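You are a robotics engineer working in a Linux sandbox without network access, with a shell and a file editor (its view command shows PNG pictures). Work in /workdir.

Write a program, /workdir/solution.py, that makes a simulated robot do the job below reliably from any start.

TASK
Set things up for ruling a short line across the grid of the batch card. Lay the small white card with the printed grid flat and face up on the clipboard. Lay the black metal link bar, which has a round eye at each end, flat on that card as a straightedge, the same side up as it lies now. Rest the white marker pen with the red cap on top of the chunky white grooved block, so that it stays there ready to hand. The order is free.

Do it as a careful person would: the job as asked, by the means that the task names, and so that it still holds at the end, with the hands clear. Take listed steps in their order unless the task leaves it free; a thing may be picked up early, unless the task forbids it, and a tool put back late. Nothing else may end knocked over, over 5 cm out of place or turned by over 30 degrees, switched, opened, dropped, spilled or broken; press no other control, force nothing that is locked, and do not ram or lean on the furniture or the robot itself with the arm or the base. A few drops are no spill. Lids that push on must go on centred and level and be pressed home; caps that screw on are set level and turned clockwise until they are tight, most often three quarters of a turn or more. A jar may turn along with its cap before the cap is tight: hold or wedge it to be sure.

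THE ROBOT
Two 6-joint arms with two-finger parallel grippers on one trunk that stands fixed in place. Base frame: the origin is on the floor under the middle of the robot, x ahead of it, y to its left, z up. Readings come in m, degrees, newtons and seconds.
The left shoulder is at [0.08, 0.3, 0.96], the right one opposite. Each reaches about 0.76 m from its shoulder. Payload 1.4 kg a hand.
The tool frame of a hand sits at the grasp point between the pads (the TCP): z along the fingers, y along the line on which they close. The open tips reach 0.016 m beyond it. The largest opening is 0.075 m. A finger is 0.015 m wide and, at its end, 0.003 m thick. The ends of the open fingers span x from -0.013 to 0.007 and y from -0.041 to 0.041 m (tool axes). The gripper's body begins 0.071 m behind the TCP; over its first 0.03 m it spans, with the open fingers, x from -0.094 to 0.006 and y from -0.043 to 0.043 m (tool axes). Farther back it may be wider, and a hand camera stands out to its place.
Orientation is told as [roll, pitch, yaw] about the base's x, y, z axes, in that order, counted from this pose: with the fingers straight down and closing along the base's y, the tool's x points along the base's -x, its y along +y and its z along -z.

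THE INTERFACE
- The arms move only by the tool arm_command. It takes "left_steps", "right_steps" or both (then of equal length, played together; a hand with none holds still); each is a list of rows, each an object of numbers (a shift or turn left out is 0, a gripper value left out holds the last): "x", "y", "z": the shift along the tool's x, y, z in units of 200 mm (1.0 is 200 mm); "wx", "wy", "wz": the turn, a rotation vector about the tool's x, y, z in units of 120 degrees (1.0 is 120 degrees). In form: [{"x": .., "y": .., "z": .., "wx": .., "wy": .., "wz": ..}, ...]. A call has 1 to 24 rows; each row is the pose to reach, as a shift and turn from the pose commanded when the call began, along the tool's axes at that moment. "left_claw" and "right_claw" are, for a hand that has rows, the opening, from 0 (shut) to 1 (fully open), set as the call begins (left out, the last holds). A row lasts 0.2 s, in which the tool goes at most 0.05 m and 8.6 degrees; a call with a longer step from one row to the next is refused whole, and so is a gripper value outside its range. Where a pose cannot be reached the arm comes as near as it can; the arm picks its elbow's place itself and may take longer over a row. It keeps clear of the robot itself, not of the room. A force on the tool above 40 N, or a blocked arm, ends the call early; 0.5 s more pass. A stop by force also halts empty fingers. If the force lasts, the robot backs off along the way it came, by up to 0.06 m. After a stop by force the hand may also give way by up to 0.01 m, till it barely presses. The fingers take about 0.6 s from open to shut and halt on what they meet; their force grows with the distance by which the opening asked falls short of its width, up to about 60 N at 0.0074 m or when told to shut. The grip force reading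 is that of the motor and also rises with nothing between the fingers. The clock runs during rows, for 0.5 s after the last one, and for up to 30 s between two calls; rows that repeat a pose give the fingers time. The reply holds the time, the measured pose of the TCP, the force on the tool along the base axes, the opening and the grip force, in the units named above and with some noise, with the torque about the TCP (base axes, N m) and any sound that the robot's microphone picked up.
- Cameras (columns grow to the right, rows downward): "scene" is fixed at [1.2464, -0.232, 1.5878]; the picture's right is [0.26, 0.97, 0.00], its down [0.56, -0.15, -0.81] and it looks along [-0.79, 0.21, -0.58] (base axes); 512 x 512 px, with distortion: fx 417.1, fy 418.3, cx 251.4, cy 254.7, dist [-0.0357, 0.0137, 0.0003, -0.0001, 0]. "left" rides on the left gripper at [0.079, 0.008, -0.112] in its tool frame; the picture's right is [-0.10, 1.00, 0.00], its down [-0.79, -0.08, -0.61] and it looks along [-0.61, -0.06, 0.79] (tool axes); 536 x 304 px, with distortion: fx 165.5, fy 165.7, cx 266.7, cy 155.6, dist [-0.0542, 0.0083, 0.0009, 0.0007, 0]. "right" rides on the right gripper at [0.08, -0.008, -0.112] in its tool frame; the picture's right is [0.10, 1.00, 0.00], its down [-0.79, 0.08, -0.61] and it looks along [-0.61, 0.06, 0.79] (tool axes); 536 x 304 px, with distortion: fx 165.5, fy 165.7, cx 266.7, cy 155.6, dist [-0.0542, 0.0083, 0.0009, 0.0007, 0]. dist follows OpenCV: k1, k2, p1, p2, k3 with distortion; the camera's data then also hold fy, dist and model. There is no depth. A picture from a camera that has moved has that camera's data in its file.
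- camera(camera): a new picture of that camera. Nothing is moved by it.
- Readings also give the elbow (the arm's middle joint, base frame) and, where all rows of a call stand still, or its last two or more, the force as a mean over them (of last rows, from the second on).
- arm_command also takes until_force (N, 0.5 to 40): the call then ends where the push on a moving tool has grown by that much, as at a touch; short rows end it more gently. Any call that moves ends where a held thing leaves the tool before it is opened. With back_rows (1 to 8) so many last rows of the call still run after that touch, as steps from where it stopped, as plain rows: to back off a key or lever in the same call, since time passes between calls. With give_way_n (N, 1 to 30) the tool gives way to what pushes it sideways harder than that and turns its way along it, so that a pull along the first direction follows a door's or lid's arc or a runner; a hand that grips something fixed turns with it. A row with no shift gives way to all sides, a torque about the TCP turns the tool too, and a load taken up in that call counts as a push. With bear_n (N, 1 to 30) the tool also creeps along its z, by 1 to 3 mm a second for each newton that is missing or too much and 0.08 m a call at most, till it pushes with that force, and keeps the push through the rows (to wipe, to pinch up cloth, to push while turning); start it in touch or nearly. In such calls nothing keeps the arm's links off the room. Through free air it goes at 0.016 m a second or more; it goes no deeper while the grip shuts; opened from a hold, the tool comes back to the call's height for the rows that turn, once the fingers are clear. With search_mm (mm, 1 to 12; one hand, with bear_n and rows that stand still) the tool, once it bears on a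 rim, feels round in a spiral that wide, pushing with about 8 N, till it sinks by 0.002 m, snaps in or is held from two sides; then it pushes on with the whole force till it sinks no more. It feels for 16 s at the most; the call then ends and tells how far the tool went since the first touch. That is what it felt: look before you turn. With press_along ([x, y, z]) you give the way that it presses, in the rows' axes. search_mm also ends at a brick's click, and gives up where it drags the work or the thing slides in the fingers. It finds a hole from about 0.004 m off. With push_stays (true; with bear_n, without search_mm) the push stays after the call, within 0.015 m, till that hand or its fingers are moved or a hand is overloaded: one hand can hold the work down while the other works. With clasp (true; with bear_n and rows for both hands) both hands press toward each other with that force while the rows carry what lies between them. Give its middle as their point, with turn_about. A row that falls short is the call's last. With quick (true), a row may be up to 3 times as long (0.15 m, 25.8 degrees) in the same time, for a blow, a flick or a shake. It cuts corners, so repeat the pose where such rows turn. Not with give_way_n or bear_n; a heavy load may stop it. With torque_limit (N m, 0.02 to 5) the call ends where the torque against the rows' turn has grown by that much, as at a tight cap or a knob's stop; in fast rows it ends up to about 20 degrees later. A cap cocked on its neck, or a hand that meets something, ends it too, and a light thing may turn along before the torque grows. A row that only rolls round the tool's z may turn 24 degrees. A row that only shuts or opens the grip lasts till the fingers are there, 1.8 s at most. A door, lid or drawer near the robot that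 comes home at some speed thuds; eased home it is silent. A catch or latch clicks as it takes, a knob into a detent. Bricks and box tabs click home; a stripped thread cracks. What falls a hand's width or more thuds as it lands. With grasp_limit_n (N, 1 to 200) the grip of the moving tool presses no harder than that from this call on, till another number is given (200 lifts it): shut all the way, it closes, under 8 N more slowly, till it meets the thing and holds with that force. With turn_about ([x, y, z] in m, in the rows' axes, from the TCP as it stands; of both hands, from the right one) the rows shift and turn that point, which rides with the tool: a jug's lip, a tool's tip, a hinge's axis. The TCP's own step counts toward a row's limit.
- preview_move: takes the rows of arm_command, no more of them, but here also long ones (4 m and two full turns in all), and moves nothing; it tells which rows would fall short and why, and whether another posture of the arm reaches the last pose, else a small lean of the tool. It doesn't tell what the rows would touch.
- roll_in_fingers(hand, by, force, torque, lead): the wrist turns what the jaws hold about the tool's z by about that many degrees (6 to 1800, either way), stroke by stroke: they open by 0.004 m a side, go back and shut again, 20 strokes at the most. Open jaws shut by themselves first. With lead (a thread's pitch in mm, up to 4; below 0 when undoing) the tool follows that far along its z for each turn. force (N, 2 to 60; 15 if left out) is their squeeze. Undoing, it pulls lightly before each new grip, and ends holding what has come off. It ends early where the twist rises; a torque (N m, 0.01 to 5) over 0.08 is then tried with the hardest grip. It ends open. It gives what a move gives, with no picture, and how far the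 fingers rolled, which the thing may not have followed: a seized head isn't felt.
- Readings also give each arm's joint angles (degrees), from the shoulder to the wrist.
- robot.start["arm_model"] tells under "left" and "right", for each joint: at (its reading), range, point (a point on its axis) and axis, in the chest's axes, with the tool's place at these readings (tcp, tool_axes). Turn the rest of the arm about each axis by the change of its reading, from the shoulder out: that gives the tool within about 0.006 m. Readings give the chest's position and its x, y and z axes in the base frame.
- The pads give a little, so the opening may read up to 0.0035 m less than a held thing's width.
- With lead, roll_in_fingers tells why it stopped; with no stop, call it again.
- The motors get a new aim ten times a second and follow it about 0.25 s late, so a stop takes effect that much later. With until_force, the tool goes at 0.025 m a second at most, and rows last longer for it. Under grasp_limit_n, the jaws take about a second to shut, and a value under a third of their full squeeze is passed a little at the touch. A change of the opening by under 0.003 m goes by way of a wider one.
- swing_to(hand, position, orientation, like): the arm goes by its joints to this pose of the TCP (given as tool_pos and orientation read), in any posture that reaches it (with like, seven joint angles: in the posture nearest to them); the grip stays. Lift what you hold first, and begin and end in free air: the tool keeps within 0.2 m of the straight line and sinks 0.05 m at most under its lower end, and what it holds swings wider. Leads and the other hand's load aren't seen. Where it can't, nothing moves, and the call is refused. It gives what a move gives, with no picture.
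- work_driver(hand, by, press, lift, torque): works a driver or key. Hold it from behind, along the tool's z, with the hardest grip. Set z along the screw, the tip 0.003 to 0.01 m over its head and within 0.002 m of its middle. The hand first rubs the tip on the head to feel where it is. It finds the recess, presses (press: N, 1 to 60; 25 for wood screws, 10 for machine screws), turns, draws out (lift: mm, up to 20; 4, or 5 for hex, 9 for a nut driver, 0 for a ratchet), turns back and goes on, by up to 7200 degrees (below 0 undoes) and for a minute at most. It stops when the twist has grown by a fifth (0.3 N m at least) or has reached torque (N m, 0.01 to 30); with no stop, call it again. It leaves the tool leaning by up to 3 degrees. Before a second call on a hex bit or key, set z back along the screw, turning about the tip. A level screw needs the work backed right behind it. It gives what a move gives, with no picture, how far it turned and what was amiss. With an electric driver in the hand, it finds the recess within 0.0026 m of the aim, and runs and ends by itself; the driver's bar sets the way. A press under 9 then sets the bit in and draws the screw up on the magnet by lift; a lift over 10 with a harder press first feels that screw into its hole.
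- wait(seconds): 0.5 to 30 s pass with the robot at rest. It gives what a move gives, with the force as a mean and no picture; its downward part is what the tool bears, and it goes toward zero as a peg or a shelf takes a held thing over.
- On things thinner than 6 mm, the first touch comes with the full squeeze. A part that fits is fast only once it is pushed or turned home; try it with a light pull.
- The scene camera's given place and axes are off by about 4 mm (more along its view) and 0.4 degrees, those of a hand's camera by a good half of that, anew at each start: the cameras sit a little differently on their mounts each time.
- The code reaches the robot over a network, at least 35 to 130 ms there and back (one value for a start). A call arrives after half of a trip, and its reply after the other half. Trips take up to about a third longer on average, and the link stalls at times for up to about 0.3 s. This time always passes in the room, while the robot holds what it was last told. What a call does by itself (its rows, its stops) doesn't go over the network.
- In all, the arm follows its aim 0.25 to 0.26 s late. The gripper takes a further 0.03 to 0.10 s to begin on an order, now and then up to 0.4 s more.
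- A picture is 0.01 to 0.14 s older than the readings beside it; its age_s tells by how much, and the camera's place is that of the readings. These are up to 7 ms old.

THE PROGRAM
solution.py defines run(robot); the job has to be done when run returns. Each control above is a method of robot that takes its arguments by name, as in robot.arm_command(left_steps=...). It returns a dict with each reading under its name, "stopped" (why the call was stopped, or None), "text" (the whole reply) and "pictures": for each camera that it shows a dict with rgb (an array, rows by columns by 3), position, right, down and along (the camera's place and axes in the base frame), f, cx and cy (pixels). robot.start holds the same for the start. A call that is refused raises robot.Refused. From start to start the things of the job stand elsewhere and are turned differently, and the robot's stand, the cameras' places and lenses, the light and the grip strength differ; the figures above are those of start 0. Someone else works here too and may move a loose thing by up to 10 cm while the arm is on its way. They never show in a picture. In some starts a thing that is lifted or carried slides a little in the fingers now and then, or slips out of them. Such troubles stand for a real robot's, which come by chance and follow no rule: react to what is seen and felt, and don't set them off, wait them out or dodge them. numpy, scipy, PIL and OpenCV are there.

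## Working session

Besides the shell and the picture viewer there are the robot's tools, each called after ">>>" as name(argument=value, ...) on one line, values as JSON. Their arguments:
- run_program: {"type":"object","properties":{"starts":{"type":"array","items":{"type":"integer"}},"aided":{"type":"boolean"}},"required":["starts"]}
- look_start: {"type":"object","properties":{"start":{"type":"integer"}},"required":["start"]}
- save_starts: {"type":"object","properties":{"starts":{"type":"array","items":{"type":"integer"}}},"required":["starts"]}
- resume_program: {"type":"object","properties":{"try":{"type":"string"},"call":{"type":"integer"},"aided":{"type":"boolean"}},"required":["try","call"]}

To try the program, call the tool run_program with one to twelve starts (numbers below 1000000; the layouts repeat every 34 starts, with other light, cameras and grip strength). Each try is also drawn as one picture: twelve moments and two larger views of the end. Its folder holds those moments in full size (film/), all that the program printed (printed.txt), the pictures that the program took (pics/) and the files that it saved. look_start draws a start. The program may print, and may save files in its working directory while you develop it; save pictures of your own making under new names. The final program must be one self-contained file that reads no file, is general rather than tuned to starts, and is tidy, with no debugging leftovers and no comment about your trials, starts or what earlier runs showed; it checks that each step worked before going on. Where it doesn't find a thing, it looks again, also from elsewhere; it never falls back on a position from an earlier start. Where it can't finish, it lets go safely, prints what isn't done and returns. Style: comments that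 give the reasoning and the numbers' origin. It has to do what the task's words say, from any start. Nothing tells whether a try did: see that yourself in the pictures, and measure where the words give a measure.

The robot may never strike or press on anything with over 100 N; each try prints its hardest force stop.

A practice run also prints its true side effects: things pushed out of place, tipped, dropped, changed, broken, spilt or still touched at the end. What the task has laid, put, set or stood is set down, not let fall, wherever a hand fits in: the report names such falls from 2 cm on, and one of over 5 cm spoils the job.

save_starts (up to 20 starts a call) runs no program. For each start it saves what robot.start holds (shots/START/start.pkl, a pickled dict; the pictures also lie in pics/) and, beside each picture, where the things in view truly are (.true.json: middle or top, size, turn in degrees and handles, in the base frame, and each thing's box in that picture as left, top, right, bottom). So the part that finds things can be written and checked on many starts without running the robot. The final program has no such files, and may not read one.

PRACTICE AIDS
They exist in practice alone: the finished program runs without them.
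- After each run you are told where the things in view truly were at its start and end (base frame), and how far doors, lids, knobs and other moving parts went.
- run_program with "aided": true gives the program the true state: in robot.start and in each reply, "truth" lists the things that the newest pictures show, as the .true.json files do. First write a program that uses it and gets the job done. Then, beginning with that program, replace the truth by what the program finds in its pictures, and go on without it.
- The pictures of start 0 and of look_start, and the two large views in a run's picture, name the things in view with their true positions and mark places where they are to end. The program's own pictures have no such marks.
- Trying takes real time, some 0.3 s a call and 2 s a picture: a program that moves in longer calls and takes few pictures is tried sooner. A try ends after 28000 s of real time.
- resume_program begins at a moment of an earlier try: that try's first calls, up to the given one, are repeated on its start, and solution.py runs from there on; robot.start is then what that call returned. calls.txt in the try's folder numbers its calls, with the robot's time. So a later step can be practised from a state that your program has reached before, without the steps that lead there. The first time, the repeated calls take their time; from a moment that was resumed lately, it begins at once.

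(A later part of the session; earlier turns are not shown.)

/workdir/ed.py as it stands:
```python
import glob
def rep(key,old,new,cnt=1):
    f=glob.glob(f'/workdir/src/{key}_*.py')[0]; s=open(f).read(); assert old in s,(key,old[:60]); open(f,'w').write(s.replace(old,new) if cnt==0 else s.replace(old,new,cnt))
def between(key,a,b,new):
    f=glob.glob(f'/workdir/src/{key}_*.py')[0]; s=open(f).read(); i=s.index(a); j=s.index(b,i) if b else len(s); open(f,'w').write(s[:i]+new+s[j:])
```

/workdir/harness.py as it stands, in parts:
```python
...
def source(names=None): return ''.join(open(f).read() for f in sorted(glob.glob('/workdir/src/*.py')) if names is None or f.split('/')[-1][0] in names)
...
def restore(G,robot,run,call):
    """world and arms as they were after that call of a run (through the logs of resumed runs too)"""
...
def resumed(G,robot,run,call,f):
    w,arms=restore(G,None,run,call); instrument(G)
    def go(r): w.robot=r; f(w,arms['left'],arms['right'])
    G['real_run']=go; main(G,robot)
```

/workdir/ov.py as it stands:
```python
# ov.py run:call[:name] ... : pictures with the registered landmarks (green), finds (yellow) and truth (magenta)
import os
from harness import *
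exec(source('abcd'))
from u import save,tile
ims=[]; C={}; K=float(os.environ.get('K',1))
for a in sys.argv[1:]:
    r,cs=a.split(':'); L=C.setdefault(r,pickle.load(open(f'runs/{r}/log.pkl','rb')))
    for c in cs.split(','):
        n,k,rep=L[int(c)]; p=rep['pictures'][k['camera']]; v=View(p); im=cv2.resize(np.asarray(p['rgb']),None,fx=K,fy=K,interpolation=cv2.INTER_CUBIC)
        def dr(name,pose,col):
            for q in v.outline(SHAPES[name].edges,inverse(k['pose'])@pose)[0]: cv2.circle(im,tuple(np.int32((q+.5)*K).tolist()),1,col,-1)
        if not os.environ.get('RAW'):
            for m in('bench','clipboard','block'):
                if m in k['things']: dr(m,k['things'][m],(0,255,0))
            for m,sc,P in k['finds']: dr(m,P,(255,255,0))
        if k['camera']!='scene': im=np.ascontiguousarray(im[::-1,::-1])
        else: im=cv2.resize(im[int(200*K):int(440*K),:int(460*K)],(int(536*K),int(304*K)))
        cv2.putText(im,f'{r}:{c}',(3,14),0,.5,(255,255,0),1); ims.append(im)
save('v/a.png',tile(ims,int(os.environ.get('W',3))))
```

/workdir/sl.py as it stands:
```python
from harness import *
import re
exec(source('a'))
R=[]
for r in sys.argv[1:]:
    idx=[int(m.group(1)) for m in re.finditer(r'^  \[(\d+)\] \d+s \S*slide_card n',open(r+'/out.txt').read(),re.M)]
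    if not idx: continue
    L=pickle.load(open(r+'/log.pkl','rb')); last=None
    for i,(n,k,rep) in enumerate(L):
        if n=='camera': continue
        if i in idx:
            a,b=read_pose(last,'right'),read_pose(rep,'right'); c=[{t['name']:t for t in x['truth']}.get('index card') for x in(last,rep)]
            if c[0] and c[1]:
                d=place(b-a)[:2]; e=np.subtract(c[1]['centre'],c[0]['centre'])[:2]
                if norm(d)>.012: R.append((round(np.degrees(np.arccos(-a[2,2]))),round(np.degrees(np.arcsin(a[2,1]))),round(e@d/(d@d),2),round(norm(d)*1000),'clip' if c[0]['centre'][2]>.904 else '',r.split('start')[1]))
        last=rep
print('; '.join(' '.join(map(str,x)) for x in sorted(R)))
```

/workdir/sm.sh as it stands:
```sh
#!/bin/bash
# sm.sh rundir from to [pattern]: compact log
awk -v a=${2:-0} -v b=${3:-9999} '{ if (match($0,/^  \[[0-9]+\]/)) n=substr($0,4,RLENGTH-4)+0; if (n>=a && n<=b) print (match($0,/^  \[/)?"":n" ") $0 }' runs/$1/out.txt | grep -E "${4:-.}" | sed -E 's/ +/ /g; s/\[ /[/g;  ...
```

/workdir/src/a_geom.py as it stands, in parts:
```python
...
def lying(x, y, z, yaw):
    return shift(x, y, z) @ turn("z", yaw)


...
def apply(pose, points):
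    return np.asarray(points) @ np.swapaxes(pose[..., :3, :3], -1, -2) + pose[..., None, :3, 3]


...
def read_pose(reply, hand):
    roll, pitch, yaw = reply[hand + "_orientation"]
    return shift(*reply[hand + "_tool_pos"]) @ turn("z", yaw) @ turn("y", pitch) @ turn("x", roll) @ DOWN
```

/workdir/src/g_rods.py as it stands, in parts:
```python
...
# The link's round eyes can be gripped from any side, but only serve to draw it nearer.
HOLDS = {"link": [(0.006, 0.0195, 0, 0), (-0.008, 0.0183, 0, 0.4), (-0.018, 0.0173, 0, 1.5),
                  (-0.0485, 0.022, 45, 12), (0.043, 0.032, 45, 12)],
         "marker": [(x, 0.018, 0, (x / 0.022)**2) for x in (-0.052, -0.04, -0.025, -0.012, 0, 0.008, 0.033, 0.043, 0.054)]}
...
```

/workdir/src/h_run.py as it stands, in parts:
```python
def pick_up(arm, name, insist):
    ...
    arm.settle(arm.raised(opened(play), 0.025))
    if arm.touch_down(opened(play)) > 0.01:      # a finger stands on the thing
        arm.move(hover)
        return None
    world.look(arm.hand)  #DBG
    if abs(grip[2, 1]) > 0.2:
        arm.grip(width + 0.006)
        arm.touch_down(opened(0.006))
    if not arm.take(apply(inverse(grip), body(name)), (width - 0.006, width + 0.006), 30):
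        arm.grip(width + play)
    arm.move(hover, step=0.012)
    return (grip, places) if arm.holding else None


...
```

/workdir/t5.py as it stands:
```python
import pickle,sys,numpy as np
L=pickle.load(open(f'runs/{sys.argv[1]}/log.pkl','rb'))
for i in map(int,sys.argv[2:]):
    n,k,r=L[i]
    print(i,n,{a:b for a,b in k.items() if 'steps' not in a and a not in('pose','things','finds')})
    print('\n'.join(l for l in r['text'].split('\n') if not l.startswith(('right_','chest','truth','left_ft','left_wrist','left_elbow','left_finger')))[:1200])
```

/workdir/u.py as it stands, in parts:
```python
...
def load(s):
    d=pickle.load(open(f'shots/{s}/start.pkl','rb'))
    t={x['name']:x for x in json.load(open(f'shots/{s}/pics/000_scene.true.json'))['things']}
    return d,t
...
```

>>> run_program(starts=[16,20,15,21,22,23,24,25,27], aided=true)

```text
start 16: the program ran to its end; ended at 278 s after 163 calls; force stops 0; side effects: none; picture: runs/022_start16/film.png
truly, at the start (base frame, m): index card middle [0.518, -0.308, 0.901], turned 78.0 degrees; clipboard middle [0.586, -0.013, 0.91], turned 2.0 degrees; link arm middle [0.541, 0.374, 0.907], turned 168.0 degrees; marker pen middle [0.57, 0.3, 0.909], turned 0.0 degrees; white nest block middle [0.586, 0.219, 0.935], turned -178.0 degrees; black link arm bush middle [0.499, 0.384, 0.92], slid to 0.0 (shut 0.0, open 0.01); near fixture clamp middle [0.537, -0.537, 1.013], turned to 31.0 degrees (shut 0.0, open 95.0); red tag middle [0.443, -0.095, 0.879], turned 0.0 degrees; near fixture swing stop middle [0.67, -0.413, 1.043], turned to -90.0 degrees (shut -90.0, open 0.0); sensor lead middle [0.731, -0.5, 0.931]
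truly, at the end (base frame, m): index card middle [0.547, 0.002, 0.906], turned 146.0 degrees; clipboard middle [0.582, -0.02, 0.91], turned 2.0 degrees; link arm middle [0.548, 0.0, 0.914], turned 145.0 degrees; marker pen middle [0.586, 0.236, 0.969], turned 1.0 degrees; white nest block middle [0.586, 0.218, 0.935], turned -178.0 degrees; red tag middle [0.443, -0.095, 0.879], turned 0.0 degrees; near fixture clamp middle [0.537, -0.537, 1.013], turned to 31.0 degrees (shut 0.0, open 95.0); black link arm bush middle [0.513, 0.025, 0.927], slid to 0.0 (shut 0.0, open 0.01); near fixture swing stop middle [0.67, -0.413, 1.043], turned to -90.0 degrees (shut -90.0, open 0.0); round sensor connector middle [0.679, -0.186, 0.911], turned 8.0 degrees
truly, parts that move: black link arm bush slides from 0 (shut) to 10 (open) mm: 0 at the start, 0 to 0 on the way, 0 at the end; near fixture clamp turns from 0 (shut) to 95 (open) degrees: 31 at the start, 31 to 31 on the way, 31 at the end; near fixture swing stop turns from -90 (shut) to 0 (open) degrees: -90 at the start, -90 to -90 on the way, -90 at the end

start 20: the program ran to its end; ended at 468 s after 237 calls; force stops 0; side effects: link tipped; link on the floor; link was dropped, not set down; picture: runs/022_start20/film.png
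truly, at the start (base frame, m): index card middle [0.679, -0.301, 0.901], turned -87.0 degrees; clipboard middle [0.686, -0.013, 0.91], turned 2.0 degrees; link arm middle [0.602, 0.39, 0.907], turned -10.0 degrees; marker pen middle [0.741, 0.297, 0.909], turned -9.0 degrees; white nest block middle [0.695, 0.204, 0.935], turned 0.0 degrees; red tag middle [0.543, -0.095, 0.879], turned 0.0 degrees; black link arm bush middle [0.644, 0.382, 0.92], slid to 0.0 (shut 0.0, open 0.01); near fixture clamp middle [0.637, -0.537, 1.013], turned to 31.0 degrees (shut 0.0, open 95.0); round sensor connector middle [0.785, -0.195, 0.907], turned 9.0 degrees; near fixture swing stop middle [0.77, -0.413, 1.043], turned to -90.0 degrees (shut -90.0, open 0.0)
truly, at the end (base frame, m): index card middle [0.66, 0.012, 0.906], turned -34.0 degrees; clipboard middle [0.685, -0.014, 0.91], turned 2.0 degrees; link arm middle [0.519, 0.222, 0.014], turned -111.0 degrees; marker pen middle [0.697, 0.181, 0.969], turned -1.0 degrees; white nest block middle [0.695, 0.204, 0.935], turned 0.0 degrees; red tag middle [0.543, -0.095, 0.879], turned 0.0 degrees; near fixture clamp middle [0.637, -0.537, 1.013], turned to 31.0 degrees (shut 0.0, open 95.0)
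truly, parts that move: black link arm bush slides from 0 (shut) to 10 (open) mm: 0 at the start, 0 to 0 on the way, 0 at the end; near fixture clamp turns from 0 (shut) to 95 (open) degrees: 31 at the start, 31 to 31 on the way, 31 at the end; near fixture swing stop turns from -90 (shut) to 0 (open) degrees: -90 at the start, -90 to -90 on the way, -90 at the end

start 15: the program ran to its end; ended at 278 s after 162 calls; force stops 0; side effects: none; picture: runs/022_start15/film.png
truly, at the start (base frame, m): index card middle [0.519, -0.43, 0.901], turned -30.0 degrees; clipboard middle [0.586, -0.063, 0.91], turned 2.0 degrees; link arm middle [0.527, 0.312, 0.907], turned 171.0 degrees; marker pen middle [0.519, 0.252, 0.909], turned -171.0 degrees; white nest block middle [0.595, 0.154, 0.935], turned 0.0 degrees; black link arm bush middle [0.485, 0.319, 0.92], slid to 0.0 (shut 0.0, open 0.01); near fixture clamp middle [0.537, -0.587, 1.013], turned to 31.0 degrees (shut 0.0, open 95.0); near fixture swing stop middle [0.67, -0.463, 1.043], turned to -90.0 degrees (shut -90.0, open 0.0); red tag middle [0.443, -0.145, 0.879], turned 0.0 degrees; sensor lead middle [0.731, -0.55, 0.931]; thin grey lead middle [0.744, 0.065, 0.906]; round sensor connector middle [0.685, -0.245, 0.907], turned 9.0 degrees
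truly, at the end (base frame, m): index card middle [0.562, -0.04, 0.906], turned -34.0 degrees; clipboard middle [0.586, -0.063, 0.91], turned 2.0 degrees; link arm middle [0.566, -0.04, 0.914], turned 146.0 degrees; marker pen middle [0.596, 0.132, 0.969], turned 180.0 degrees; white nest block middle [0.595, 0.154, 0.935], turned 0.0 degrees; red tag middle [0.443, -0.145, 0.879], turned 0.0 degrees; near fixture clamp middle [0.537, -0.587, 1.013], turned to 31.0 degrees (shut 0.0, open 95.0); near fixture swing stop middle [0.67, -0.463, 1.043], turned to -90.0 degrees (shut -90.0, open 0.0); black link arm bush middle [0.53, -0.016, 0.927], slid to 0.0 (shut 0.0, open 0.01); round sensor connector middle [0.684, -0.246, 0.907], turned 9.0 degrees
truly, parts that move: black link arm bush slides from 0 (shut) to 10 (open) mm: 0 at the start, 0 to 0 on the way, 0 at the end; near fixture clamp turns from 0 (shut) to 95 (open) degrees: 31 at the start, 31 to 31 on the way, 31 at the end; near fixture swing stop turns from -90 (shut) to 0 (open) degrees: -90 at the start, -90 to -90 on the way, -90 at the end

start 21: the program ran to its end; ended at 292 s after 168 calls; force stops 0; side effects: none; picture: runs/022_start21/film.png
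truly, at the start (base frame, m): index card middle [0.54, -0.253, 0.901], turned 55.0 degrees; clipboard middle [0.586, 0.037, 0.91], turned 2.0 degrees; link arm middle [0.686, 0.399, 0.907], turned 167.0 degrees; marker pen middle [0.529, 0.348, 0.909], turned 25.0 degrees; white nest block middle [0.595, 0.254, 0.935], turned 0.0 degrees; red tag middle [0.443, -0.045, 0.879], turned 0.0 degrees; near fixture clamp middle [0.537, -0.487, 1.013], turned to 31.0 degrees (shut 0.0, open 95.0); near fixture swing stop middle [0.67, -0.363, 1.043], turned to -90.0 degrees (shut -90.0, open 0.0); round sensor connector middle [0.685, -0.145, 0.907], turned 9.0 degrees; black link arm bush middle [0.644, 0.409, 0.92], slid to 0.0 (shut 0.0, open 0.01); sensor lead middle [0.731, -0.45, 0.931]
truly, at the end (base frame, m): index card middle [0.558, 0.058, 0.906], turned 151.0 degrees; clipboard middle [0.584, 0.035, 0.91], turned 2.0 degrees; link arm middle [0.56, 0.056, 0.914], turned 151.0 degrees; marker pen middle [0.599, 0.233, 0.969], turned 0.0 degrees; white nest block middle [0.595, 0.254, 0.935], turned 0.0 degrees; near fixture clamp middle [0.537, -0.487, 1.013], turned to 31.0 degrees (shut 0.0, open 95.0); red tag middle [0.443, -0.045, 0.879], turned 0.0 degrees; black link arm bush middle [0.523, 0.077, 0.927], slid to 0.0 (shut 0.0, open 0.01); near fixture swing stop middle [0.67, -0.363, 1.043], turned to -90.0 degrees (shut -90.0, open 0.0); round sensor connector middle [0.683, -0.147, 0.907], turned 10.0 degrees
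truly, parts that move: near fixture clamp turns from 0 (shut) to 95 (open) degrees: 31 at the start, 31 to 31 on the way, 31 at the end; near fixture swing stop turns from -90 (shut) to 0 (open) degrees: -90 at the start, -90 to -90 on the way, -90 at the end; black link arm bush slides from 0 (shut) to 10 (open) mm: 0 at the start, 0 to 0 on the way, 0 at the end

start 22: the program ran to its end; ended at 317 s after 193 calls; force stops 0; side effects: none; picture: runs/022_start22/film.png
truly, at the start (base frame, m): index card middle [0.621, -0.316, 0.901], turned 45.0 degrees; clipboard middle [0.686, -0.013, 0.91], turned 2.0 degrees; link arm middle [0.62, 0.37, 0.907], turned -22.0 degrees; marker pen middle [0.725, 0.33, 0.909], turned -86.0 degrees; white nest block middle [0.695, 0.204, 0.935], turned 0.0 degrees; red tag middle [0.543, -0.095, 0.879], turned 0.0 degrees; black link arm bush middle [0.66, 0.354, 0.92], slid to 0.0 (shut 0.0, open 0.01); near fixture clamp middle [0.637, -0.537, 1.013], turned to 31.0 degrees (shut 0.0, open 95.0); round sensor connector middle [0.785, -0.195, 0.907], turned 9.0 degrees; near fixture swing stop middle [0.77, -0.413, 1.043], turned to -90.0 degrees (shut -90.0, open 0.0)
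truly, at the end (base frame, m): index card middle [0.652, 0.0, 0.906], turned 132.0 degrees; clipboard middle [0.683, -0.015, 0.91], turned 2.0 degrees; link arm middle [0.66, -0.006, 0.914], turned -44.0 degrees; marker pen middle [0.68, 0.181, 0.968], turned 0.0 degrees; white nest block middle [0.695, 0.204, 0.935], turned 0.0 degrees; red tag middle [0.543, -0.095, 0.879], turned 0.0 degrees; near fixture clamp middle [0.637, -0.537, 1.013], turned to 31.0 degrees (shut 0.0, open 95.0)
truly, parts that move: black link arm bush slides from 0 (shut) to 10 (open) mm: 0 at the start, 0 to 0 on the way, 0 at the end; near fixture clamp turns from 0 (shut) to 95 (open) degrees: 31 at the start, 31 to 31 on the way, 31 at the end; near fixture swing stop turns from -90 (shut) to 0 (open) degrees: -90 at the start, -90 to -90 on the way, -90 at the end

start 23: the program ran to its end; ended at 272 s after 166 calls; force stops 0; side effects: none; picture: runs/022_start23/film.png
truly, at the start (base frame, m): index card middle [0.573, -0.289, 0.901], turned 168.0 degrees; clipboard middle [0.636, -0.013, 0.91], turned 2.0 degrees; link arm middle [0.651, 0.357, 0.907], turned 18.0 degrees; marker pen middle [0.598, 0.28, 0.909], turned -179.0 degrees; white nest block middle [0.645, 0.204, 0.935], turned 0.0 degrees; red tag middle [0.493, -0.095, 0.879], turned 0.0 degrees; black link arm bush middle [0.692, 0.37, 0.92], slid to 0.0 (shut 0.0, open 0.01); near fixture clamp middle [0.587, -0.537, 1.013], turned to 31.0 degrees (shut 0.0, open 95.0); round sensor connector middle [0.735, -0.195, 0.907], turned 9.0 degrees; near fixture swing stop middle [0.72, -0.413, 1.043], turned to -90.0 degrees (shut -90.0, open 0.0); sensor lead middle [0.781, -0.5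, 0.931]; thin grey lead middle [0.794, 0.115, 0.906]
truly, at the end (base frame, m): index card middle [0.609, 0.011, 0.906], turned 160.0 degrees; clipboard middle [0.635, -0.013, 0.91], turned 2.0 degrees; link arm middle [0.615, 0.008, 0.914], turned -21.0 degrees; marker pen middle [0.646, 0.184, 0.969], turned 180.0 degrees; white nest block middle [0.645, 0.204, 0.935], turned 0.0 degrees; red tag middle [0.493, -0.095, 0.879], turned 0.0 degrees; near fixture clamp middle [0.587, -0.537, 1.013], turned to 31.0 degrees (shut 0.0, open 95.0); near fixture swing stop middle [0.72, -0.413, 1.043], turned to -90.0 degrees (shut -90.0, open 0.0)
truly, parts that move: black link arm bush slides from 0 (shut) to 10 (open) mm: 0 at the start, 0 to 0 on the way, 0 at the end; near fixture clamp turns from 0 (shut) to 95 (open) degrees: 31 at the start, 31 to 31 on the way, 31 at the end; near fixture swing stop turns from -90 (shut) to 0 (open) degrees: -90 at the start, -90 to -90 on the way, -90 at the end

start 24: the program ran to its end; ended at 269 s after 159 calls; force stops 0; side effects: none; picture: runs/022_start24/film.png
truly, at the start (base frame, m): index card middle [0.592, -0.254, 0.901], turned -128.0 degrees; clipboard middle [0.636, 0.037, 0.91], turned 2.0 degrees; link arm middle [0.607, 0.415, 0.907], turned 0.0 degrees; marker pen middle [0.586, 0.351, 0.909], turned 16.0 degrees; white nest block middle [0.645, 0.254, 0.935], turned 0.0 degrees; red tag middle [0.493, -0.045, 0.879], turned 0.0 degrees; black link arm bush middle [0.65, 0.415, 0.92], slid to 0.0 (shut 0.0, open 0.01); near fixture clamp middle [0.587, -0.487, 1.013], turned to 31.0 degrees (shut 0.0, open 95.0); near fixture swing stop middle [0.72, -0.363,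 1.043], turned to -90.0 degrees (shut -90.0, open 0.0); round sensor connector middle [0.735, -0.145, 0.907], turned 9.0 degrees; sensor lead middle [0.781, -0.45, 0.931]; thin grey lead middle [0.794, 0.165, 0.906]
truly, at the end (base frame, m): index card middle [0.605, 0.046, 0.906], turned -35.0 degrees; clipboard middle [0.633, 0.034, 0.91], turned 2.0 degrees; link arm middle [0.62, 0.039, 0.914], turned -36.0 degrees; marker pen middle [0.638, 0.233, 0.969], turned 0.0 degrees; white nest block middle [0.645, 0.255, 0.935], turned 0.0 degrees; near fixture clamp middle [0.587, -0.487, 1.013], turned to 31.0 degrees (shut 0.0, open 95.0); red tag middle [0.493, -0.045, 0.879], turned 0.0 degrees; near fixture swing stop middle [0.72, -0.363, 1.043], turned to -90.0 degrees (shut -90.0, open 0.0)
truly, parts that move: black link arm bush slides from 0 (shut) to 10 (open) mm: 0 at the start, 0 to 0 on the way, 0 at the end; near fixture clamp turns from 0 (shut) to 95 (open) degrees: 31 at the start, 31 to 31 on the way, 31 at the end; near fixture swing stop turns from -90 (shut) to 0 (open) degrees: -90 at the start, -90 to -90 on the way, -90 at the end

start 25: the program ran to its end; ended at 517 s after 295 calls; force stops 0; side effects: none; picture: runs/022_start25/film.png
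truly, at the start (base frame, m): index card middle [0.53, -0.31, 0.901], turned -108.0 degrees; clipboard middle [0.586, 0.037, 0.91], turned 2.0 degrees; link arm middle [0.681, 0.409, 0.907], turned 49.0 degrees; marker pen middle [0.516, 0.364, 0.909], turned 5.0 degrees; white nest block middle [0.595, 0.254, 0.935], turned 0.0 degrees; near fixture clamp middle [0.537, -0.487, 1.013], turned to 31.0 degrees (shut 0.0, open 95.0); red tag middle [0.443, -0.045, 0.879], turned 0.0 degrees; near fixture swing stop middle [0.67, -0.363, 1.043], turned to -90.0 degrees (shut -90.0, open 0.0); black link arm bush middle [0.709, 0.441, 0.92], slid to 0.0 (shut 0.0, open 0.01); purple nutrunner bit middle [0.496, -0.8, 0.889], turned to 0.0 degrees (shut 0.0, open 360.0); sensor lead middle [0.731, -0.45, 0.931]
truly, at the end (base frame, m): index card middle [0.56, 0.061, 0.906], turned -35.0 degrees; clipboard middle [0.586, 0.036, 0.91], turned 2.0 degrees; link arm middle [0.565, 0.06, 0.914], turned -31.0 degrees; marker pen middle [0.597, 0.227, 0.969], turned -2.0 degrees; white nest block middle [0.595, 0.251, 0.935], turned -1.0 degrees; near fixture clamp middle [0.537, -0.487, 1.013], turned to 31.0 degrees (shut 0.0, open 95.0); red tag middle [0.443, -0.045, 0.879], turned 0.0 degrees; near fixture swing stop middle [0.67, -0.363, 1.043], turned to -90.0 degrees (shut -90.0, open 0.0); black link arm bush middle [0.602, 0.038, 0.926], slid to 0.0 (shut 0.0, open 0.01); round sensor connector middle [0.683, -0.169, 0.907], turned 10.0 degrees
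truly, parts that move: near fixture clamp turns from 0 (shut) to 95 (open) degrees: 31 at the start, 31 to 31 on the way, 31 at the end; near fixture swing stop turns from -90 (shut) to 0 (open) degrees: -90 at the start, -90 to -90 on the way, -90 at the end; black link arm bush slides from 0 (shut) to 10 (open) mm: 0 at the start, 0 to 0 on the way, 0 at the end; purple nutrunner bit turns from 0 (shut) to 360 (open) degrees: 0 at the start, 0 to 0 on the way, 0 at the end

start 27: the program ran to its end; ended at 257 s after 156 calls; force stops 0; side effects: none; picture: runs/022_start27/film.png
truly, at the start (base frame, m): index card middle [0.608, -0.364, 0.901], turned 59.0 degrees; clipboard middle [0.636, -0.012, 0.91], turned 2.0 degrees; link arm middle [0.546, 0.371, 0.907], turned 171.0 degrees; marker pen middle [0.649, 0.307, 0.909], turned 178.0 degrees; white nest block middle [0.588, 0.217, 0.935], turned 7.0 degrees; black link arm bush middle [0.503, 0.377, 0.92], slid to 0.0 (shut 0.0, open 0.01); near fixture clamp middle [0.587, -0.537, 1.013], turned to 31.0 degrees (shut 0.0, open 95.0); near fixture swing stop middle [0.72, -0.413, 1.043], turned to -90.0 degrees (shut -90.0, open 0.0); purple nutrunner bit middle [0.546, -0.85, 0.889], turned to 0.0 degrees (shut 0.0, open 360.0); red tag middle [0.493, -0.095, 0.879], turned 0.0 degrees; sensor lead middle [0.781, -0.5, 0.931]
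truly, at the end (base frame, m): index card middle [0.606, 0.012, 0.906], turned 150.0 degrees; clipboard middle [0.634, -0.014, 0.91], turned 2.0 degrees; link arm middle [0.612, 0.008, 0.914], turned 148.0 degrees; marker pen middle [0.594, 0.198, 0.969], turned -173.0 degrees; white nest block middle [0.588, 0.217, 0.935], turned 7.0 degrees; red tag middle [0.493, -0.095, 0.879], turned 0.0 degrees; near fixture clamp middle [0.587, -0.537, 1.013], turned to 31.0 degrees (shut 0.0, open 95.0); black link arm bush middle [0.575, 0.03, 0.927], slid to 0.0 (shut 0.0, open 0.01); near fixture swing stop middle [0.72, -0.413, 1.043], turned to -90.0 degrees (shut -90.0, open 0.0)
truly, parts that move: black link arm bush slides from 0 (shut) to 10 (open) mm: 0 at the start, 0 to 0 on the way, 0 at the end; near fixture clamp turns from 0 (shut) to 95 (open) degrees: 31 at the start, 31 to 31 on the way, 31 at the end; near fixture swing stop turns from -90 (shut) to 0 (open) degrees: -90 at the start, -90 to -90 on the way, -90 at the end; purple nutrunner bit turns from 0 (shut) to 360 (open) degrees: 0 at the start, 0 to 0 on the way, 0 at the end
```

```bash
cd /workdir; ./sm.sh 022_start20 0 999 'press|pick |pinch |NOT|stop|thud|reach|TRUE (clip|mark|link)|take/grip|pick_up/move' ; echo; ./sm.sh 022_start25 0 999 'press|pick |pinch |NOT|stop|thud|reach| NO |TRUE (clip|mark|link|block)'; python3 sl.py runs/022_*
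```

```text
18 press 0 40 85 0.125
32 press 0 35 -85 0.137
47 press 0 35 0 0.156
67 pinch -5 82 -90 60 0 goal [654 10 904] -31.0
 [79] 137s carry_card/pinch_card/take/grip n4 [531 -295 907] lead [0 -0 -3] 0 F [-2 0 2] w 1 52 
116 pick link 1 final_places [-15 0 15] 0 51.0
 [128] 223s pick_up/take/grip n4 [587 394 916] lead [-3 1 -14] 1 F [-1 0 3] w 18 26 
 [129] 226s pick_up/move n9 [582 394 939] lead [4 0 15] 1 F [0 0 -4] w 18 26 
 [130] 228s bring_over/travel/move n17 [618 297 1016] lead [0 0 0] 0 F [7 2 2] w 0 40 stopped in row 8 (left hand): the held thing left the tool; the commanded pose is now the measured one heard: thud stopped in row 8 (l
135 TRUE link=[0.519, 0.222, 0.014] y-111 t90
169 pick marker 18 final_places [-47 6 19] -30 51.0
 [185] 348s pick_up/take/grip n4 [698 314 919] lead [-1 -5 -14] 1 F [-8 -2 0] w 15 26 
 [186] 351s pick_up/move n10 [682 314 957] lead [2 -0 10] 1 F [-7 -2 -4] w 15 26 
189 TRUE marker=[0.69, 0.184, 0.987] y-2 t3
197 TRUE marker=[0.697, 0.181, 0.969] y-1 t1
202 TRUE marker=[0.697, 0.181, 0.969] y-1 t0
237 NOT DONE: the link is not on the card: the link cannot be found.

18 press 0 20 0 0.186
38 pinch -20 78 -90 75 1 goal [554 55 904] -32.0
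84 pick marker 0 final_places [-5 0 17] 0 33.0
99 TRUE marker=[0.591, 0.234, 0.993] y0 t3
99 spot block NO 0.44 [600 252 900] 1 err [5 -1] 1
107 TRUE marker=[0.598, 0.23, 0.969] y0 t2
112 TRUE marker=[0.598, 0.23, 0.969] y0 t0
112 spot block NO 0.49 [596 253 900] 2 err [1 -0] 2
119 pick link 12 final_places [0 6 21] -25 33.0
130 TRUE link=[0.735, 0.401, 0.907] y54 t0
141 spot link NO 0.51 [706 386 900] 45 err [-29 -14] -9
144 pick link 17 final_places [-53 5 15] 0 48.0
160 TRUE link=[0.748, 0.397, 0.907] y48 t0
160 pick link 20 final_places [-53 5 15] 0 48.0
176 TRUE link=[0.759, 0.393, 0.907] y46 t0
176 pick link 22 final_places [-54 5 15] 0 51.0
193 TRUE link=[0.768, 0.387, 0.907] y46 t0
193 pick link 34 final_places [-51 10 20] -30 48.0
214 TRUE link=[0.792, 0.351, 0.907] y13 t0
214 pick link 29 final_places [-57 -0 19] 20 51.0
226 TRUE block=[0.595, 0.252, 0.935] y-1 t0
226 TRUE marker=[0.597, 0.228, 0.969] y-1 t0
226 pick link 27 final_places [-56 1 18] 15 51.0
237 TRUE marker=[0.597, 0.227, 0.969] y-2 t0
245 TRUE link=[0.542, 0.046, 0.939] y-59 t13
252 TRUE link=[0.548, 0.035, 0.917] y-55 t14
257 TRUE link=[0.549, 0.036, 0.914] y-56 t0
257 pick link 0 final_places [0 0 17] 0 36.0
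266 TRUE link=[0.554, 0.034, 0.914] y-56 t0
271 TRUE link=[0.548, 0.063, 0.93] y-35 t5
279 TRUE link=[0.565, 0.061, 0.914] y-31 t0
287 spot block NO 0.47 [595 246 900] -1 err [0 -4] 0
293 spot block NO 0.43 [607 253 900] 9 err [12 2] 10
22 0 0.79 27  21; 22 2 0.86 27  25; 25 -1 0.87 30  16; 25 1 0.96 27  25; 26 -1 0.88 26  21; 28 -1 0.98 17  16; 29 -2 0.67 16  15; 31 2 0.7 14  23; 32 -3 0.85 23  15; 34 -2 0.66 15  22; 34 3 0.73 24  23; 36 -2 0.66 18  22; 37 -1 0.69 33  27; 37 1 0.78 36  20; 38 -37 0.88 39  20; 39 -1 0.77 44  27; 39 1 0.77 35  20; 40 -1 0.89 19  27; 41 0 0.72 35  24; 43 0 0.74 34  24; 43 42 0.79 41  20
```

```bash
cd /workdir; cat > tt.py <<'EOF'
import pickle,sys
L=pickle.load(open(f'runs/{sys.argv[1]}/log.pkl','rb'))
for i in range(int(sys.argv[3]),min(len(L),int(sys.argv[4])+1)):
    n,k,r=L[i]; t=[(t['centre'],t.get('yaw'),t.get('tilt')) for t in r.get('truth',[]) if t['name']==sys.argv[2]]
    if n!='camera': print(i,r.get('time_s'),r.get('left_tool_pos'),r.get('left_width'),*t)
EOF
python3 tt.py 022_start20 'link arm' 127 133; python3 t5.py 022_start20 130; ./sm.sh 022_start25 117 160; RAW=1 python3 ov.py 022_start20:116,119,135 022_start25:119,122,130
```

```text
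128 223.2 [0.5875, 0.3942, 0.916] 0.0183 ([0.602, 0.39, 0.907], -10.0, 0)
129 225.6 [0.5818, 0.3947, 0.9399] 0.0183 ([0.596, 0.392, 0.928], -9.0, 4)
130 227.9 [0.6169, 0.2966, 1.0175] 0.0 ([0.499, 0.231, 0.033], -141.0, 104)
131 230.3 [0.6169, 0.3005, 1.0162] 0.0302 ([0.519, 0.222, 0.014], -111.0, 90)
132 232.7 [0.6141, 0.2989, 1.0734] 0.0302 ([0.519, 0.222, 0.014], -111.0, 90)
133 235.1 [0.592, 0.3141, 1.0098] 0.0746 ([0.519, 0.222, 0.014], -111.0, 90)
130 arm_command {}
time_s: 227.9
left_tool_pos: [0.6169, 0.2966, 1.0175]
left_orientation: [-4.6, -50.4, -13.6]
left_width: 0.0
left_joint angles: [-4.1, 31.5, 0.0, 67.4, 33.0, 71.9, -11.8]
left joints allow a turn about the tool's z of: [100.0, -130.0]
heard: thud
stopped in row 8 (left hand): the held thing left the tool; the commanded pose is now the measured one
 [117] 208s look_at/travel/move n16 [619 421 994] lead [-0 0 5] 1 F [8 1 2] w 74 0 
 [119] look left fit 0.50
119 spot link ok 0.85 [682 406 900] 48 err [1 -2] -1
119 pick link 12 final_places [0 6 21] -25 33.0
 [120] 215s pick_up/travel/move n10 [652 406 973] lead [-0 0 -5] 0 F [1 1 1] w 55 0 
 [122] look left fit 0.57
122 spot link ok 0.85 [683 407 900] 49 err [2 -1] 0
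 [123] 219s pick_up/settle/nudge n5 [660 410 953] lead [1 -1 -5] 0 F [3 0 2] w 55 0 
 [124] 220s pick_up/settle/nudge n1 [663 408 951] lead [1 -1 -2] 0 F [-11 -3 -4] w 55 0 
 [125] 222s pick_up/touch_down n7 [679 411 932] lead [1 -0 -4] 0 F [-6 0 0] w 55 0 
 [126] 222s pick_up/touch_down n1 [681 411 930] lead [-0 -0 -6] 0 F [-4 -1 3] w 55 0 
 [127] 223s pick_up/touch_down n1 [680 411 930] lead [-1 -0 -11] 1 F [-3 -1 2] w 55 0 
 [128] 224s pick_up/touch_down n1 [680 411 930] lead [-2 -0 -16] 1 F [4 1 6] w 55 0 
 [130] look left fit 0.49
130 TRUE link=[0.735, 0.401, 0.907] y54 t0
 [131] 228s attempt/pick_up/grip n4 [681 413 923] lead [-2 -1 -10] 1 F [-8 0 0] w 25 0 
 [132] 230s pick_up/touch_down n3 [680 412 924] lead [-4 -2 -2] 1 F [-3 0 -1] w 25 0 
 [133] 231s pick_up/touch_down n1 [679 412 924] lead [-4 -3 -7] 1 F [9 2 4] w 25 0 
 [134] 231s pick_up/touch_down n1 [679 412 923] lead [-5 -3 -11] 1 F [6 2 4] w 25 0 
 [135] 232s pick_up/touch_down n1 [679 412 923] lead [-5 -3 -16] 2 F [7 3 6] w 25 0 
 [136] 234s pick_up/take/grip n4 [677 412 917] lead [-3 -3 -10] 1 F [-6 0 0] w 0 19 
 [137] 236s attempt/pick_up/grip n4 [691 400 930] lead [-18 7 -22] 5 F [1 -1 1] w 54 0 
 [138] 239s pick_up/move n10 [653 403 954] lead [-1 3 13] 1 F [1 -1 -3] w 55 0 
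 [139] 242s look_at/travel/move n11 [624 425 992] lead [-1 2 7] 1 F [6 1 1] w 75 0 
 [141] look left fit 0.55
141 spot link NO 0.51 [706 386 900] 45 err [-29 -14] -9
 [142] 249s look_at/travel/move n16 [663 388 996] lead [0 -1 3] 0 F [8 0 2] w 75 0 
 [144] look left fit 0.65
144 spot link ok 0.86 [737 398 900] 53 err [2 -2] -1
144 pick link 17 final_places [-53 5 15] 0 48.0
 [145] 258s pick_up/travel/move n17 [682 355 960] lead [2 1 -4] 0 F [-11 -1 -2] w 50 0 
 [147] look left fit 0.43
147 spot link ok 0.80 [735 400 900] 54 err [0 -0] -0
 [148] 262s pick_up/settle/nudge n5 [693 358 938] lead [2 2 -2] 0 F [-15 -1 -4] w 50 0 
 [149] 263s pick_up/touch_down n5 [701 360 924] lead [-0 2 -9] 0 F [-3 0 1] w 50 0 
 [150] 264s pick_up/touch_down n1 [701 360 917] lead [-1 2 -7] 0 F [13 1 4] w 50 0 
 [151] 265s pick_up/touch_down n1 [700 360 917] lead [-1 1 -11] 1 F [6 0 4] w 50 0 
 [152] 266s pick_up/touch_down n1 [700 360 916] lead [-2 1 -15] 1 F [4 -1 6] w 50 0 
 [154] look left fit 0.25
 [155] 270s pick_up/take/grip n4 [702 360 916] lead [-4 1 -15] 1 F [3 0 3] w 28 26 
 [156] 272s attempt/pick_up/grip n4 [702 358 916] lead [-4 3 -15] 2 F [2 0 3] w 50 0 
 [157] 275s pick_up/move n9 [684 357 942] lead [-0 0 12] 1 F [8 0 -1] w 50 0 
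 [158] 277s look_at/travel/move n5 [656 417 991] lead [-1 2 8] 1 F [14 2 3] w 74 0 
 [160] look left fit 0.60
160 TRUE link=[0.748, 0.397, 0.907] y48 t0
160 spot link ok 0.79 [749 395 900] 47 err [1 -1] -1
160 pick link 20 final_places [-53 5 15] 0 48.0
```

View /workdir/v/a.png

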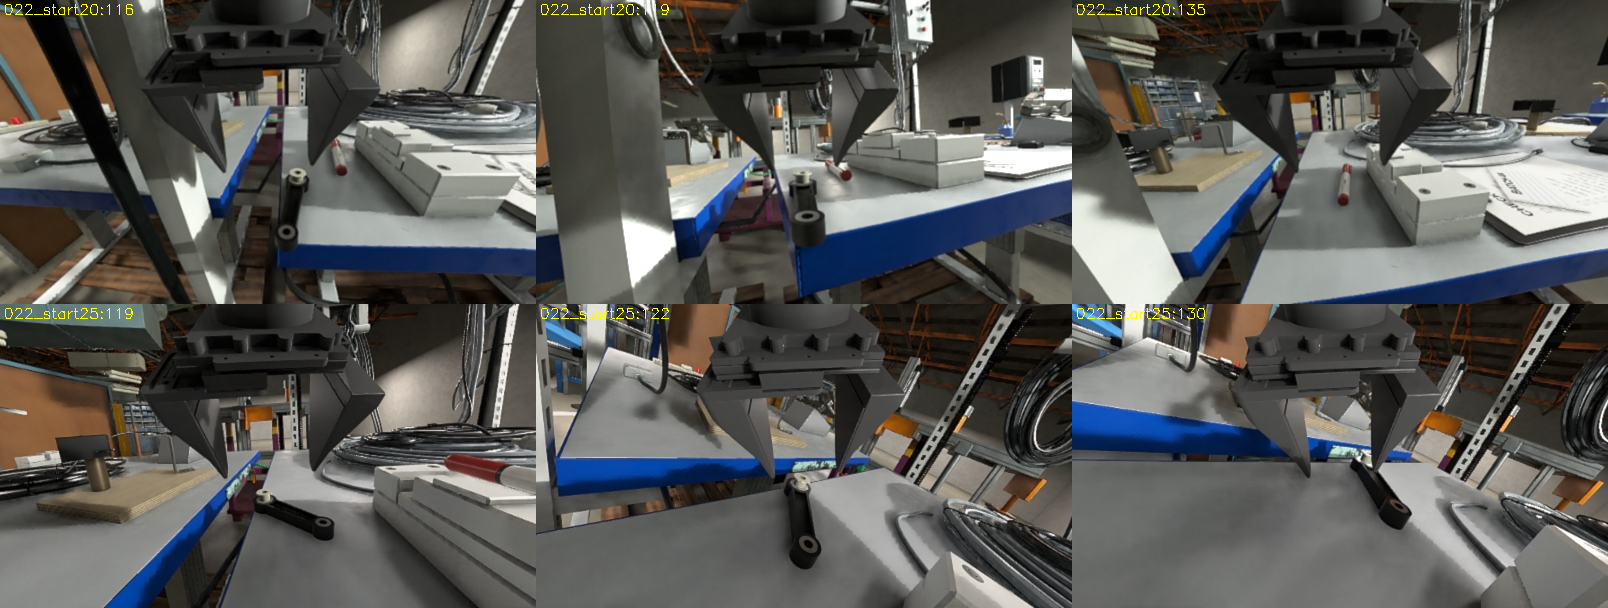

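```bash
cd /workdir; cat > t.py <<'EOF'
from harness import *
import re
exec(source('a'))
R=[]
for r in sys.argv[1:]:
    idx=[int(m.group(1)) for m in re.finditer(r'^  \[(\d+)\] \d+s pick_up/take/grip',open(r+'/out.txt').read(),re.M)]
    if not idx: continue
    L=pickle.load(open(r+'/log.pkl','rb'))
    for i in idx:
        T=[{t['name']:t for t in L[j][2]['truth']} for j in(i,i+1,i+2)]
        if not all('link arm' in t for t in T) or T[1]['link arm']['centre'][2]<.915: continue
        t=T[0]['link arm']; P=read_pose(L[i][2],'left'); g=apply(inverse(lying(*t['centre'],t['yaw']))@P,[(0.002,0,0.011)])[0]*1000
        R.append((round(g[0]),round(L[i][2]['left_width']*1000,1),L[i][2]['left_finger_force'],[x['link arm']['tilt'] for x in T[1:]],r.split('start')[1]))
for x in sorted(R): print(*x,end='; ')
print(T[0]['link arm'])
EOF
python3 t.py runs/016_* runs/017_* runs/021_* runs/022_*; cat runs/019_start8/printed.txt | tail -4; cat runs/018_start8/printed.txt | tail -4
```

```text
220.5 0.9551 0.0188 30.5 [([0.644, 0.348, 0.959], 6.0, 4)] 
221.2 0.9628 0.0188 30.2 [([0.645, 0.348, 0.967], 6.0, 3)] 
222.1 0.9709 0.0188 30.7 [([0.645, 0.348, 0.975], 6.0, 3)] 
224.0 0.9842 0.0 40.5 [([0.617, 0.286, 0.914], -3.0, 90)] stopped in row 1 (left hand): the held thing left 
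[([0.645, 0.348, 0.924], 6.0, 4)]
5 218.6 [0.6228, 0.3344, 1.0019] 0.0 stopped in row 5 (left hand): the held thing left the tool; the commanded pose is now the measured one
[([0.575, 0.346, 0.914], 30.0, 90)]Traceback (most recent call last):
  File "/workdir/t.py", line 15, in <module>
    print(T[0]['link arm'])
          ^
NameError: name 'T' is not defined
```

```bash
cd /workdir; sed -i 's#\\d+s pick_up/take#\\d+s \\S*pick_up/take#' t.py; python3 t.py runs/017_* runs/021_* runs/022_*
```

```text
-50 20.4 26.6 [12, 13] 25; -19 18.2 26.5 [7, 7] 14; -19 18.2 26.6 [3, 10] 14; -9 18.8 28.0 [2, 2] 11; -7 18.1 26.1 [4, 4] 22; -7 18.3 26.2 [4, 104] 20; -6 19.0 26.8 [3, 4] 12; -1 18.6 30.4 [4, 97] 8; -1 19.7 26.2 [3, 3] 18; -1 19.7 30.6 [3, 3] 7; 1 19.3 26.4 [2, 3] 24; 2 19.4 28.3 [3, 3] 15; 2 19.8 27.9 [4, 3] 15; 4 20.1 26.5 [3, 2] 3; 4 20.2 26.5 [3, 2] 16; 5 19.8 29.9 [4, 4] 19; 6 20.1 26.5 [4, 3] 27; 8 20.1 25.9 [2, 3] 16; 8 20.3 26.2 [3, 3] 21; 10 20.0 31.3 [3, 5] 25; 10 20.1 28.8 [2, 2] 23; 12 20.5 26.7 [4, 3] 13; 34 31.5 29.5 [4, 3] 17; {'name': 'link arm', 'centre': [0.612, 0.008, 0.914], 'size': [0.119, 0.032, 0.014], 'yaw': 148.0, 'tilt': 0, 'foot_top_z': [0.907, 0.921]}
```

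```bash
cd /workdir; cat > res.py <<'EOF'
# res.py RUN CALL 'code' : writes solution.py for resume_program
import sys,textwrap
from harness import *
import harness
exec(source()); harness.restore(globals(),None,sys.argv[1],int(sys.argv[2]))
open('solution.py','w').write(f'''import sys; sys.path.insert(0,'/workdir')
import harness
open('all.py','w').write(harness.source())
exec(compile(harness.source(),'all.py','exec'))
def exp(world,left,right):
    left.calibrated=right.calibrated=True
{textwrap.indent(sys.argv[3],'    ')}
def run(robot): harness.resumed(globals(),robot,{sys.argv[1]!r},{sys.argv[2]},exp)
''')
EOF
cat > e.py <<'EOF'
from ed import *
rep('h','(width - 0.006, width + 0.006), 30):','(width - 0.006, width + 0.009), 12):')
rep('g','(-0.0485, 0.022, 45, 12), (0.043, 0.032, 45, 12)]','(-0.0485, 0.022, 30, 12), (0.043, 0.032, 45, 12)]')
rep('g','[(0.006, 0.0195, 0, 0), (-0.008, 0.0183, 0, 0.4), (-0.018, 0.0173, 0, 1.5),','[(0.01, 0.02, 0, 0), (-0.004, 0.0187, 0, 2), (-0.018, 0.0173, 0, 5),')
EOF
python3 e.py; ./sm.sh 022_start20 108 116; python3 res.py 022_start20 113 'find(left,"link"); h=pick_up(left,"link",True); print(set_down(left,"link",*h))'
```

```text
 [108] 192s look_at/travel/move n25 [621 189 1023] lead [-0 0 6] 0 F [7 -1 1] w 74 0 
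 [110] look left fit 0.57
 [111] 198s look_at/travel/move n18 [604 36 990] lead [-0 0 9] 1 F [3 -1 0] w 74 0 
 [113] look left fit 0.48
113 spot card ok 0.75 [664 11 904] -34 err [4 -0] -0
 [114] 205s look_at/travel/move n16 [562 415 993] lead [-0 1 6] 1 F [8 2 3] w 74 0 
 [116] look left fit 0.56
116 spot link ok 0.76 [602 392 900] -9 err [0 2] 1
116 pick link 1 final_places [-15 0 15] 0 51.0
```

>>> resume_program(try="022_start20", call=113, aided=true)

```text
start 20: the program ran to its end; ended at 234 s after 19 calls; force stops 0; side effects: link tipped; link on the floor; link was dropped, not set down; picture: runs/023_start20/film.png
truly, at the start (base frame, m): index card middle [0.679, -0.301, 0.901], turned -87.0 degrees; clipboard middle [0.686, -0.013, 0.91], turned 2.0 degrees; link arm middle [0.602, 0.39, 0.907], turned -10.0 degrees; marker pen middle [0.741, 0.297, 0.909], turned -9.0 degrees; white nest block middle [0.695, 0.204, 0.935], turned 0.0 degrees; red tag middle [0.543, -0.095, 0.879], turned 0.0 degrees; black link arm bush middle [0.644, 0.382, 0.92], slid to 0.0 (shut 0.0, open 0.01); near fixture clamp middle [0.637, -0.537, 1.013], turned to 31.0 degrees (shut 0.0, open 95.0); round sensor connector middle [0.785, -0.195, 0.907], turned 9.0 degrees; near fixture swing stop middle [0.77, -0.413, 1.043], turned to -90.0 degrees (shut -90.0, open 0.0)
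truly, at the end (base frame, m): index card middle [0.66, 0.012, 0.906], turned -34.0 degrees; clipboard middle [0.685, -0.014, 0.91], turned 2.0 degrees; link arm middle [0.595, 0.445, 0.014], turned -30.0 degrees; marker pen middle [0.741, 0.297, 0.909], turned -9.0 degrees; white nest block middle [0.695, 0.204, 0.935], turned 0.0 degrees; thin grey lead middle [0.844, 0.114, 0.906]; red tag middle [0.543, -0.095, 0.879], turned 0.0 degrees; near fixture clamp middle [0.637, -0.537, 1.013], turned to 31.0 degrees (shut 0.0, open 95.0); cabinet cable middle [0.695, 0.724, 1.068]
truly, parts that move: black link arm bush slides from 0 (shut) to 10 (open) mm: 0 at the start, 0 to 0 on the way, 0 at the end; near fixture clamp turns from 0 (shut) to 95 (open) degrees: 31 at the start, 31 to 31 on the way, 31 at the end; near fixture swing stop turns from -90 (shut) to 0 (open) degrees: -90 at the start, -90 to -90 on the way, -90 at the end
```

```bash
cd /workdir; ./sm.sh 023_start20 3 20 | cut -c1-170; python3 tt.py 023_start20 'link arm' 14 19; python3 - <<'EOF'
from harness import *
exec(source('a'))
L=pickle.load(open('runs/023_start20/log.pkl','rb'))
for i,(n,k,r) in enumerate(L):
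    if n=='arm_command' and r['stopped']:
        P=read_pose(L[i-1][2],'left')
        print([np.round(apply(P,[[.2*s[a] for a in 'xyz']])[0]*1000).astype(int).tolist() for s in k['left_steps']])
EOF
```

```text
 [3] look left fit 0.56
3 spot link ok 0.76 [602 392 900] -9 err [0 2] 1
3 pick link 3 final_places [-11 0 15] 0 51.0
 [4] 210s pick_up/travel/move n10 [590 394 951] lead [-0 0 4] 1 F [5 1 2] w 55 0 
 [6] look left fit 0.56
6 spot link NO 0.54 [623 383 900] -11 err [21 -6] -1
 [7] look scene fit 0.55
7 spot link ok 0.73 [601 392 900] -9 err [-0 2] 1
 [8] 214s pick_up/settle/nudge n3 [590 393 943] lead [0 0 1] 0 F [3 1 1] w 55 0 
 [9] 216s exp/pick_up/touch_down n7 [591 394 922] lead [-1 0 -6] 0 F [1 0 2] w 55 0 
 [10] 217s exp/pick_up/touch_down n1 [590 394 917] lead [-0 0 -6] 0 F [2 0 2] w 55 0 
 [11] 218s exp/pick_up/touch_down n1 [591 394 915] lead [-1 1 -9] 0 F [-1 1 6] w 55 0 
 [12] 219s exp/pick_up/touch_down n1 [592 395 914] lead [-3 0 -14] 1 F [0 1 5] w 55 0 
 [14] look left fit 0.49
 [15] 224s exp/pick_up/take/grip n4 [592 392 916] lead [-4 2 -14] 1 F [0 0 3] w 19 11 
 [16] 227s exp/pick_up/move n9 [586 392 939] lead [4 1 16] 2 F [-1 -1 -3] w 19 12 
 [17] 229s bring_over/travel/move n17 [621 294 1018] lead [0 0 0] 0 F [8 1 3] w 0 22 stopped in row 8 (left hand): the held thing left the tool; the commanded pose is now
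 [18] 231s go/exp/set_down/grip n4 [621 295 1017] lead [0 -1 0] 0 F [-2 0 -2] w 31 0 
 [19] 234s exp/set_down/nudge n9 [617 296 1073] lead [3 -1 -6] 0 F [-6 -1 -3] w 31 0 
19 False
15 224.4 [0.592, 0.3926, 0.9161] 0.0193 ([0.602, 0.389, 0.907], -10.0, 0)
16 226.8 [0.5859, 0.3923, 0.9391] 0.0193 ([0.596, 0.39, 0.927], -9.0, 3)
17 229.2 [0.6203, 0.2934, 1.0184] 0.0 ([0.596, 0.444, 0.02], -31.0, 91)
18 231.1 [0.62, 0.2952, 1.0175] 0.031 ([0.595, 0.445, 0.014], -30.0, 90)
19 233.5 [0.6167, 0.2954, 1.0744] 0.031 ([0.595, 0.445, 0.014], -30.0, 90)
[[586, 392, 947], [585, 392, 962], [584, 392, 982], [587, 383, 999], [602, 347, 1000], [613, 310, 1000], [622, 272, 1001], [627, 233, 1001], [630, 194, 1002], [629, 155, 1002], [626, 116, 1002], [620, 77, 1003], [611, 39, 1003], [621, 29, 980], [630, 24, 959], [637, 20, 945], [640, 18, 938]]
```

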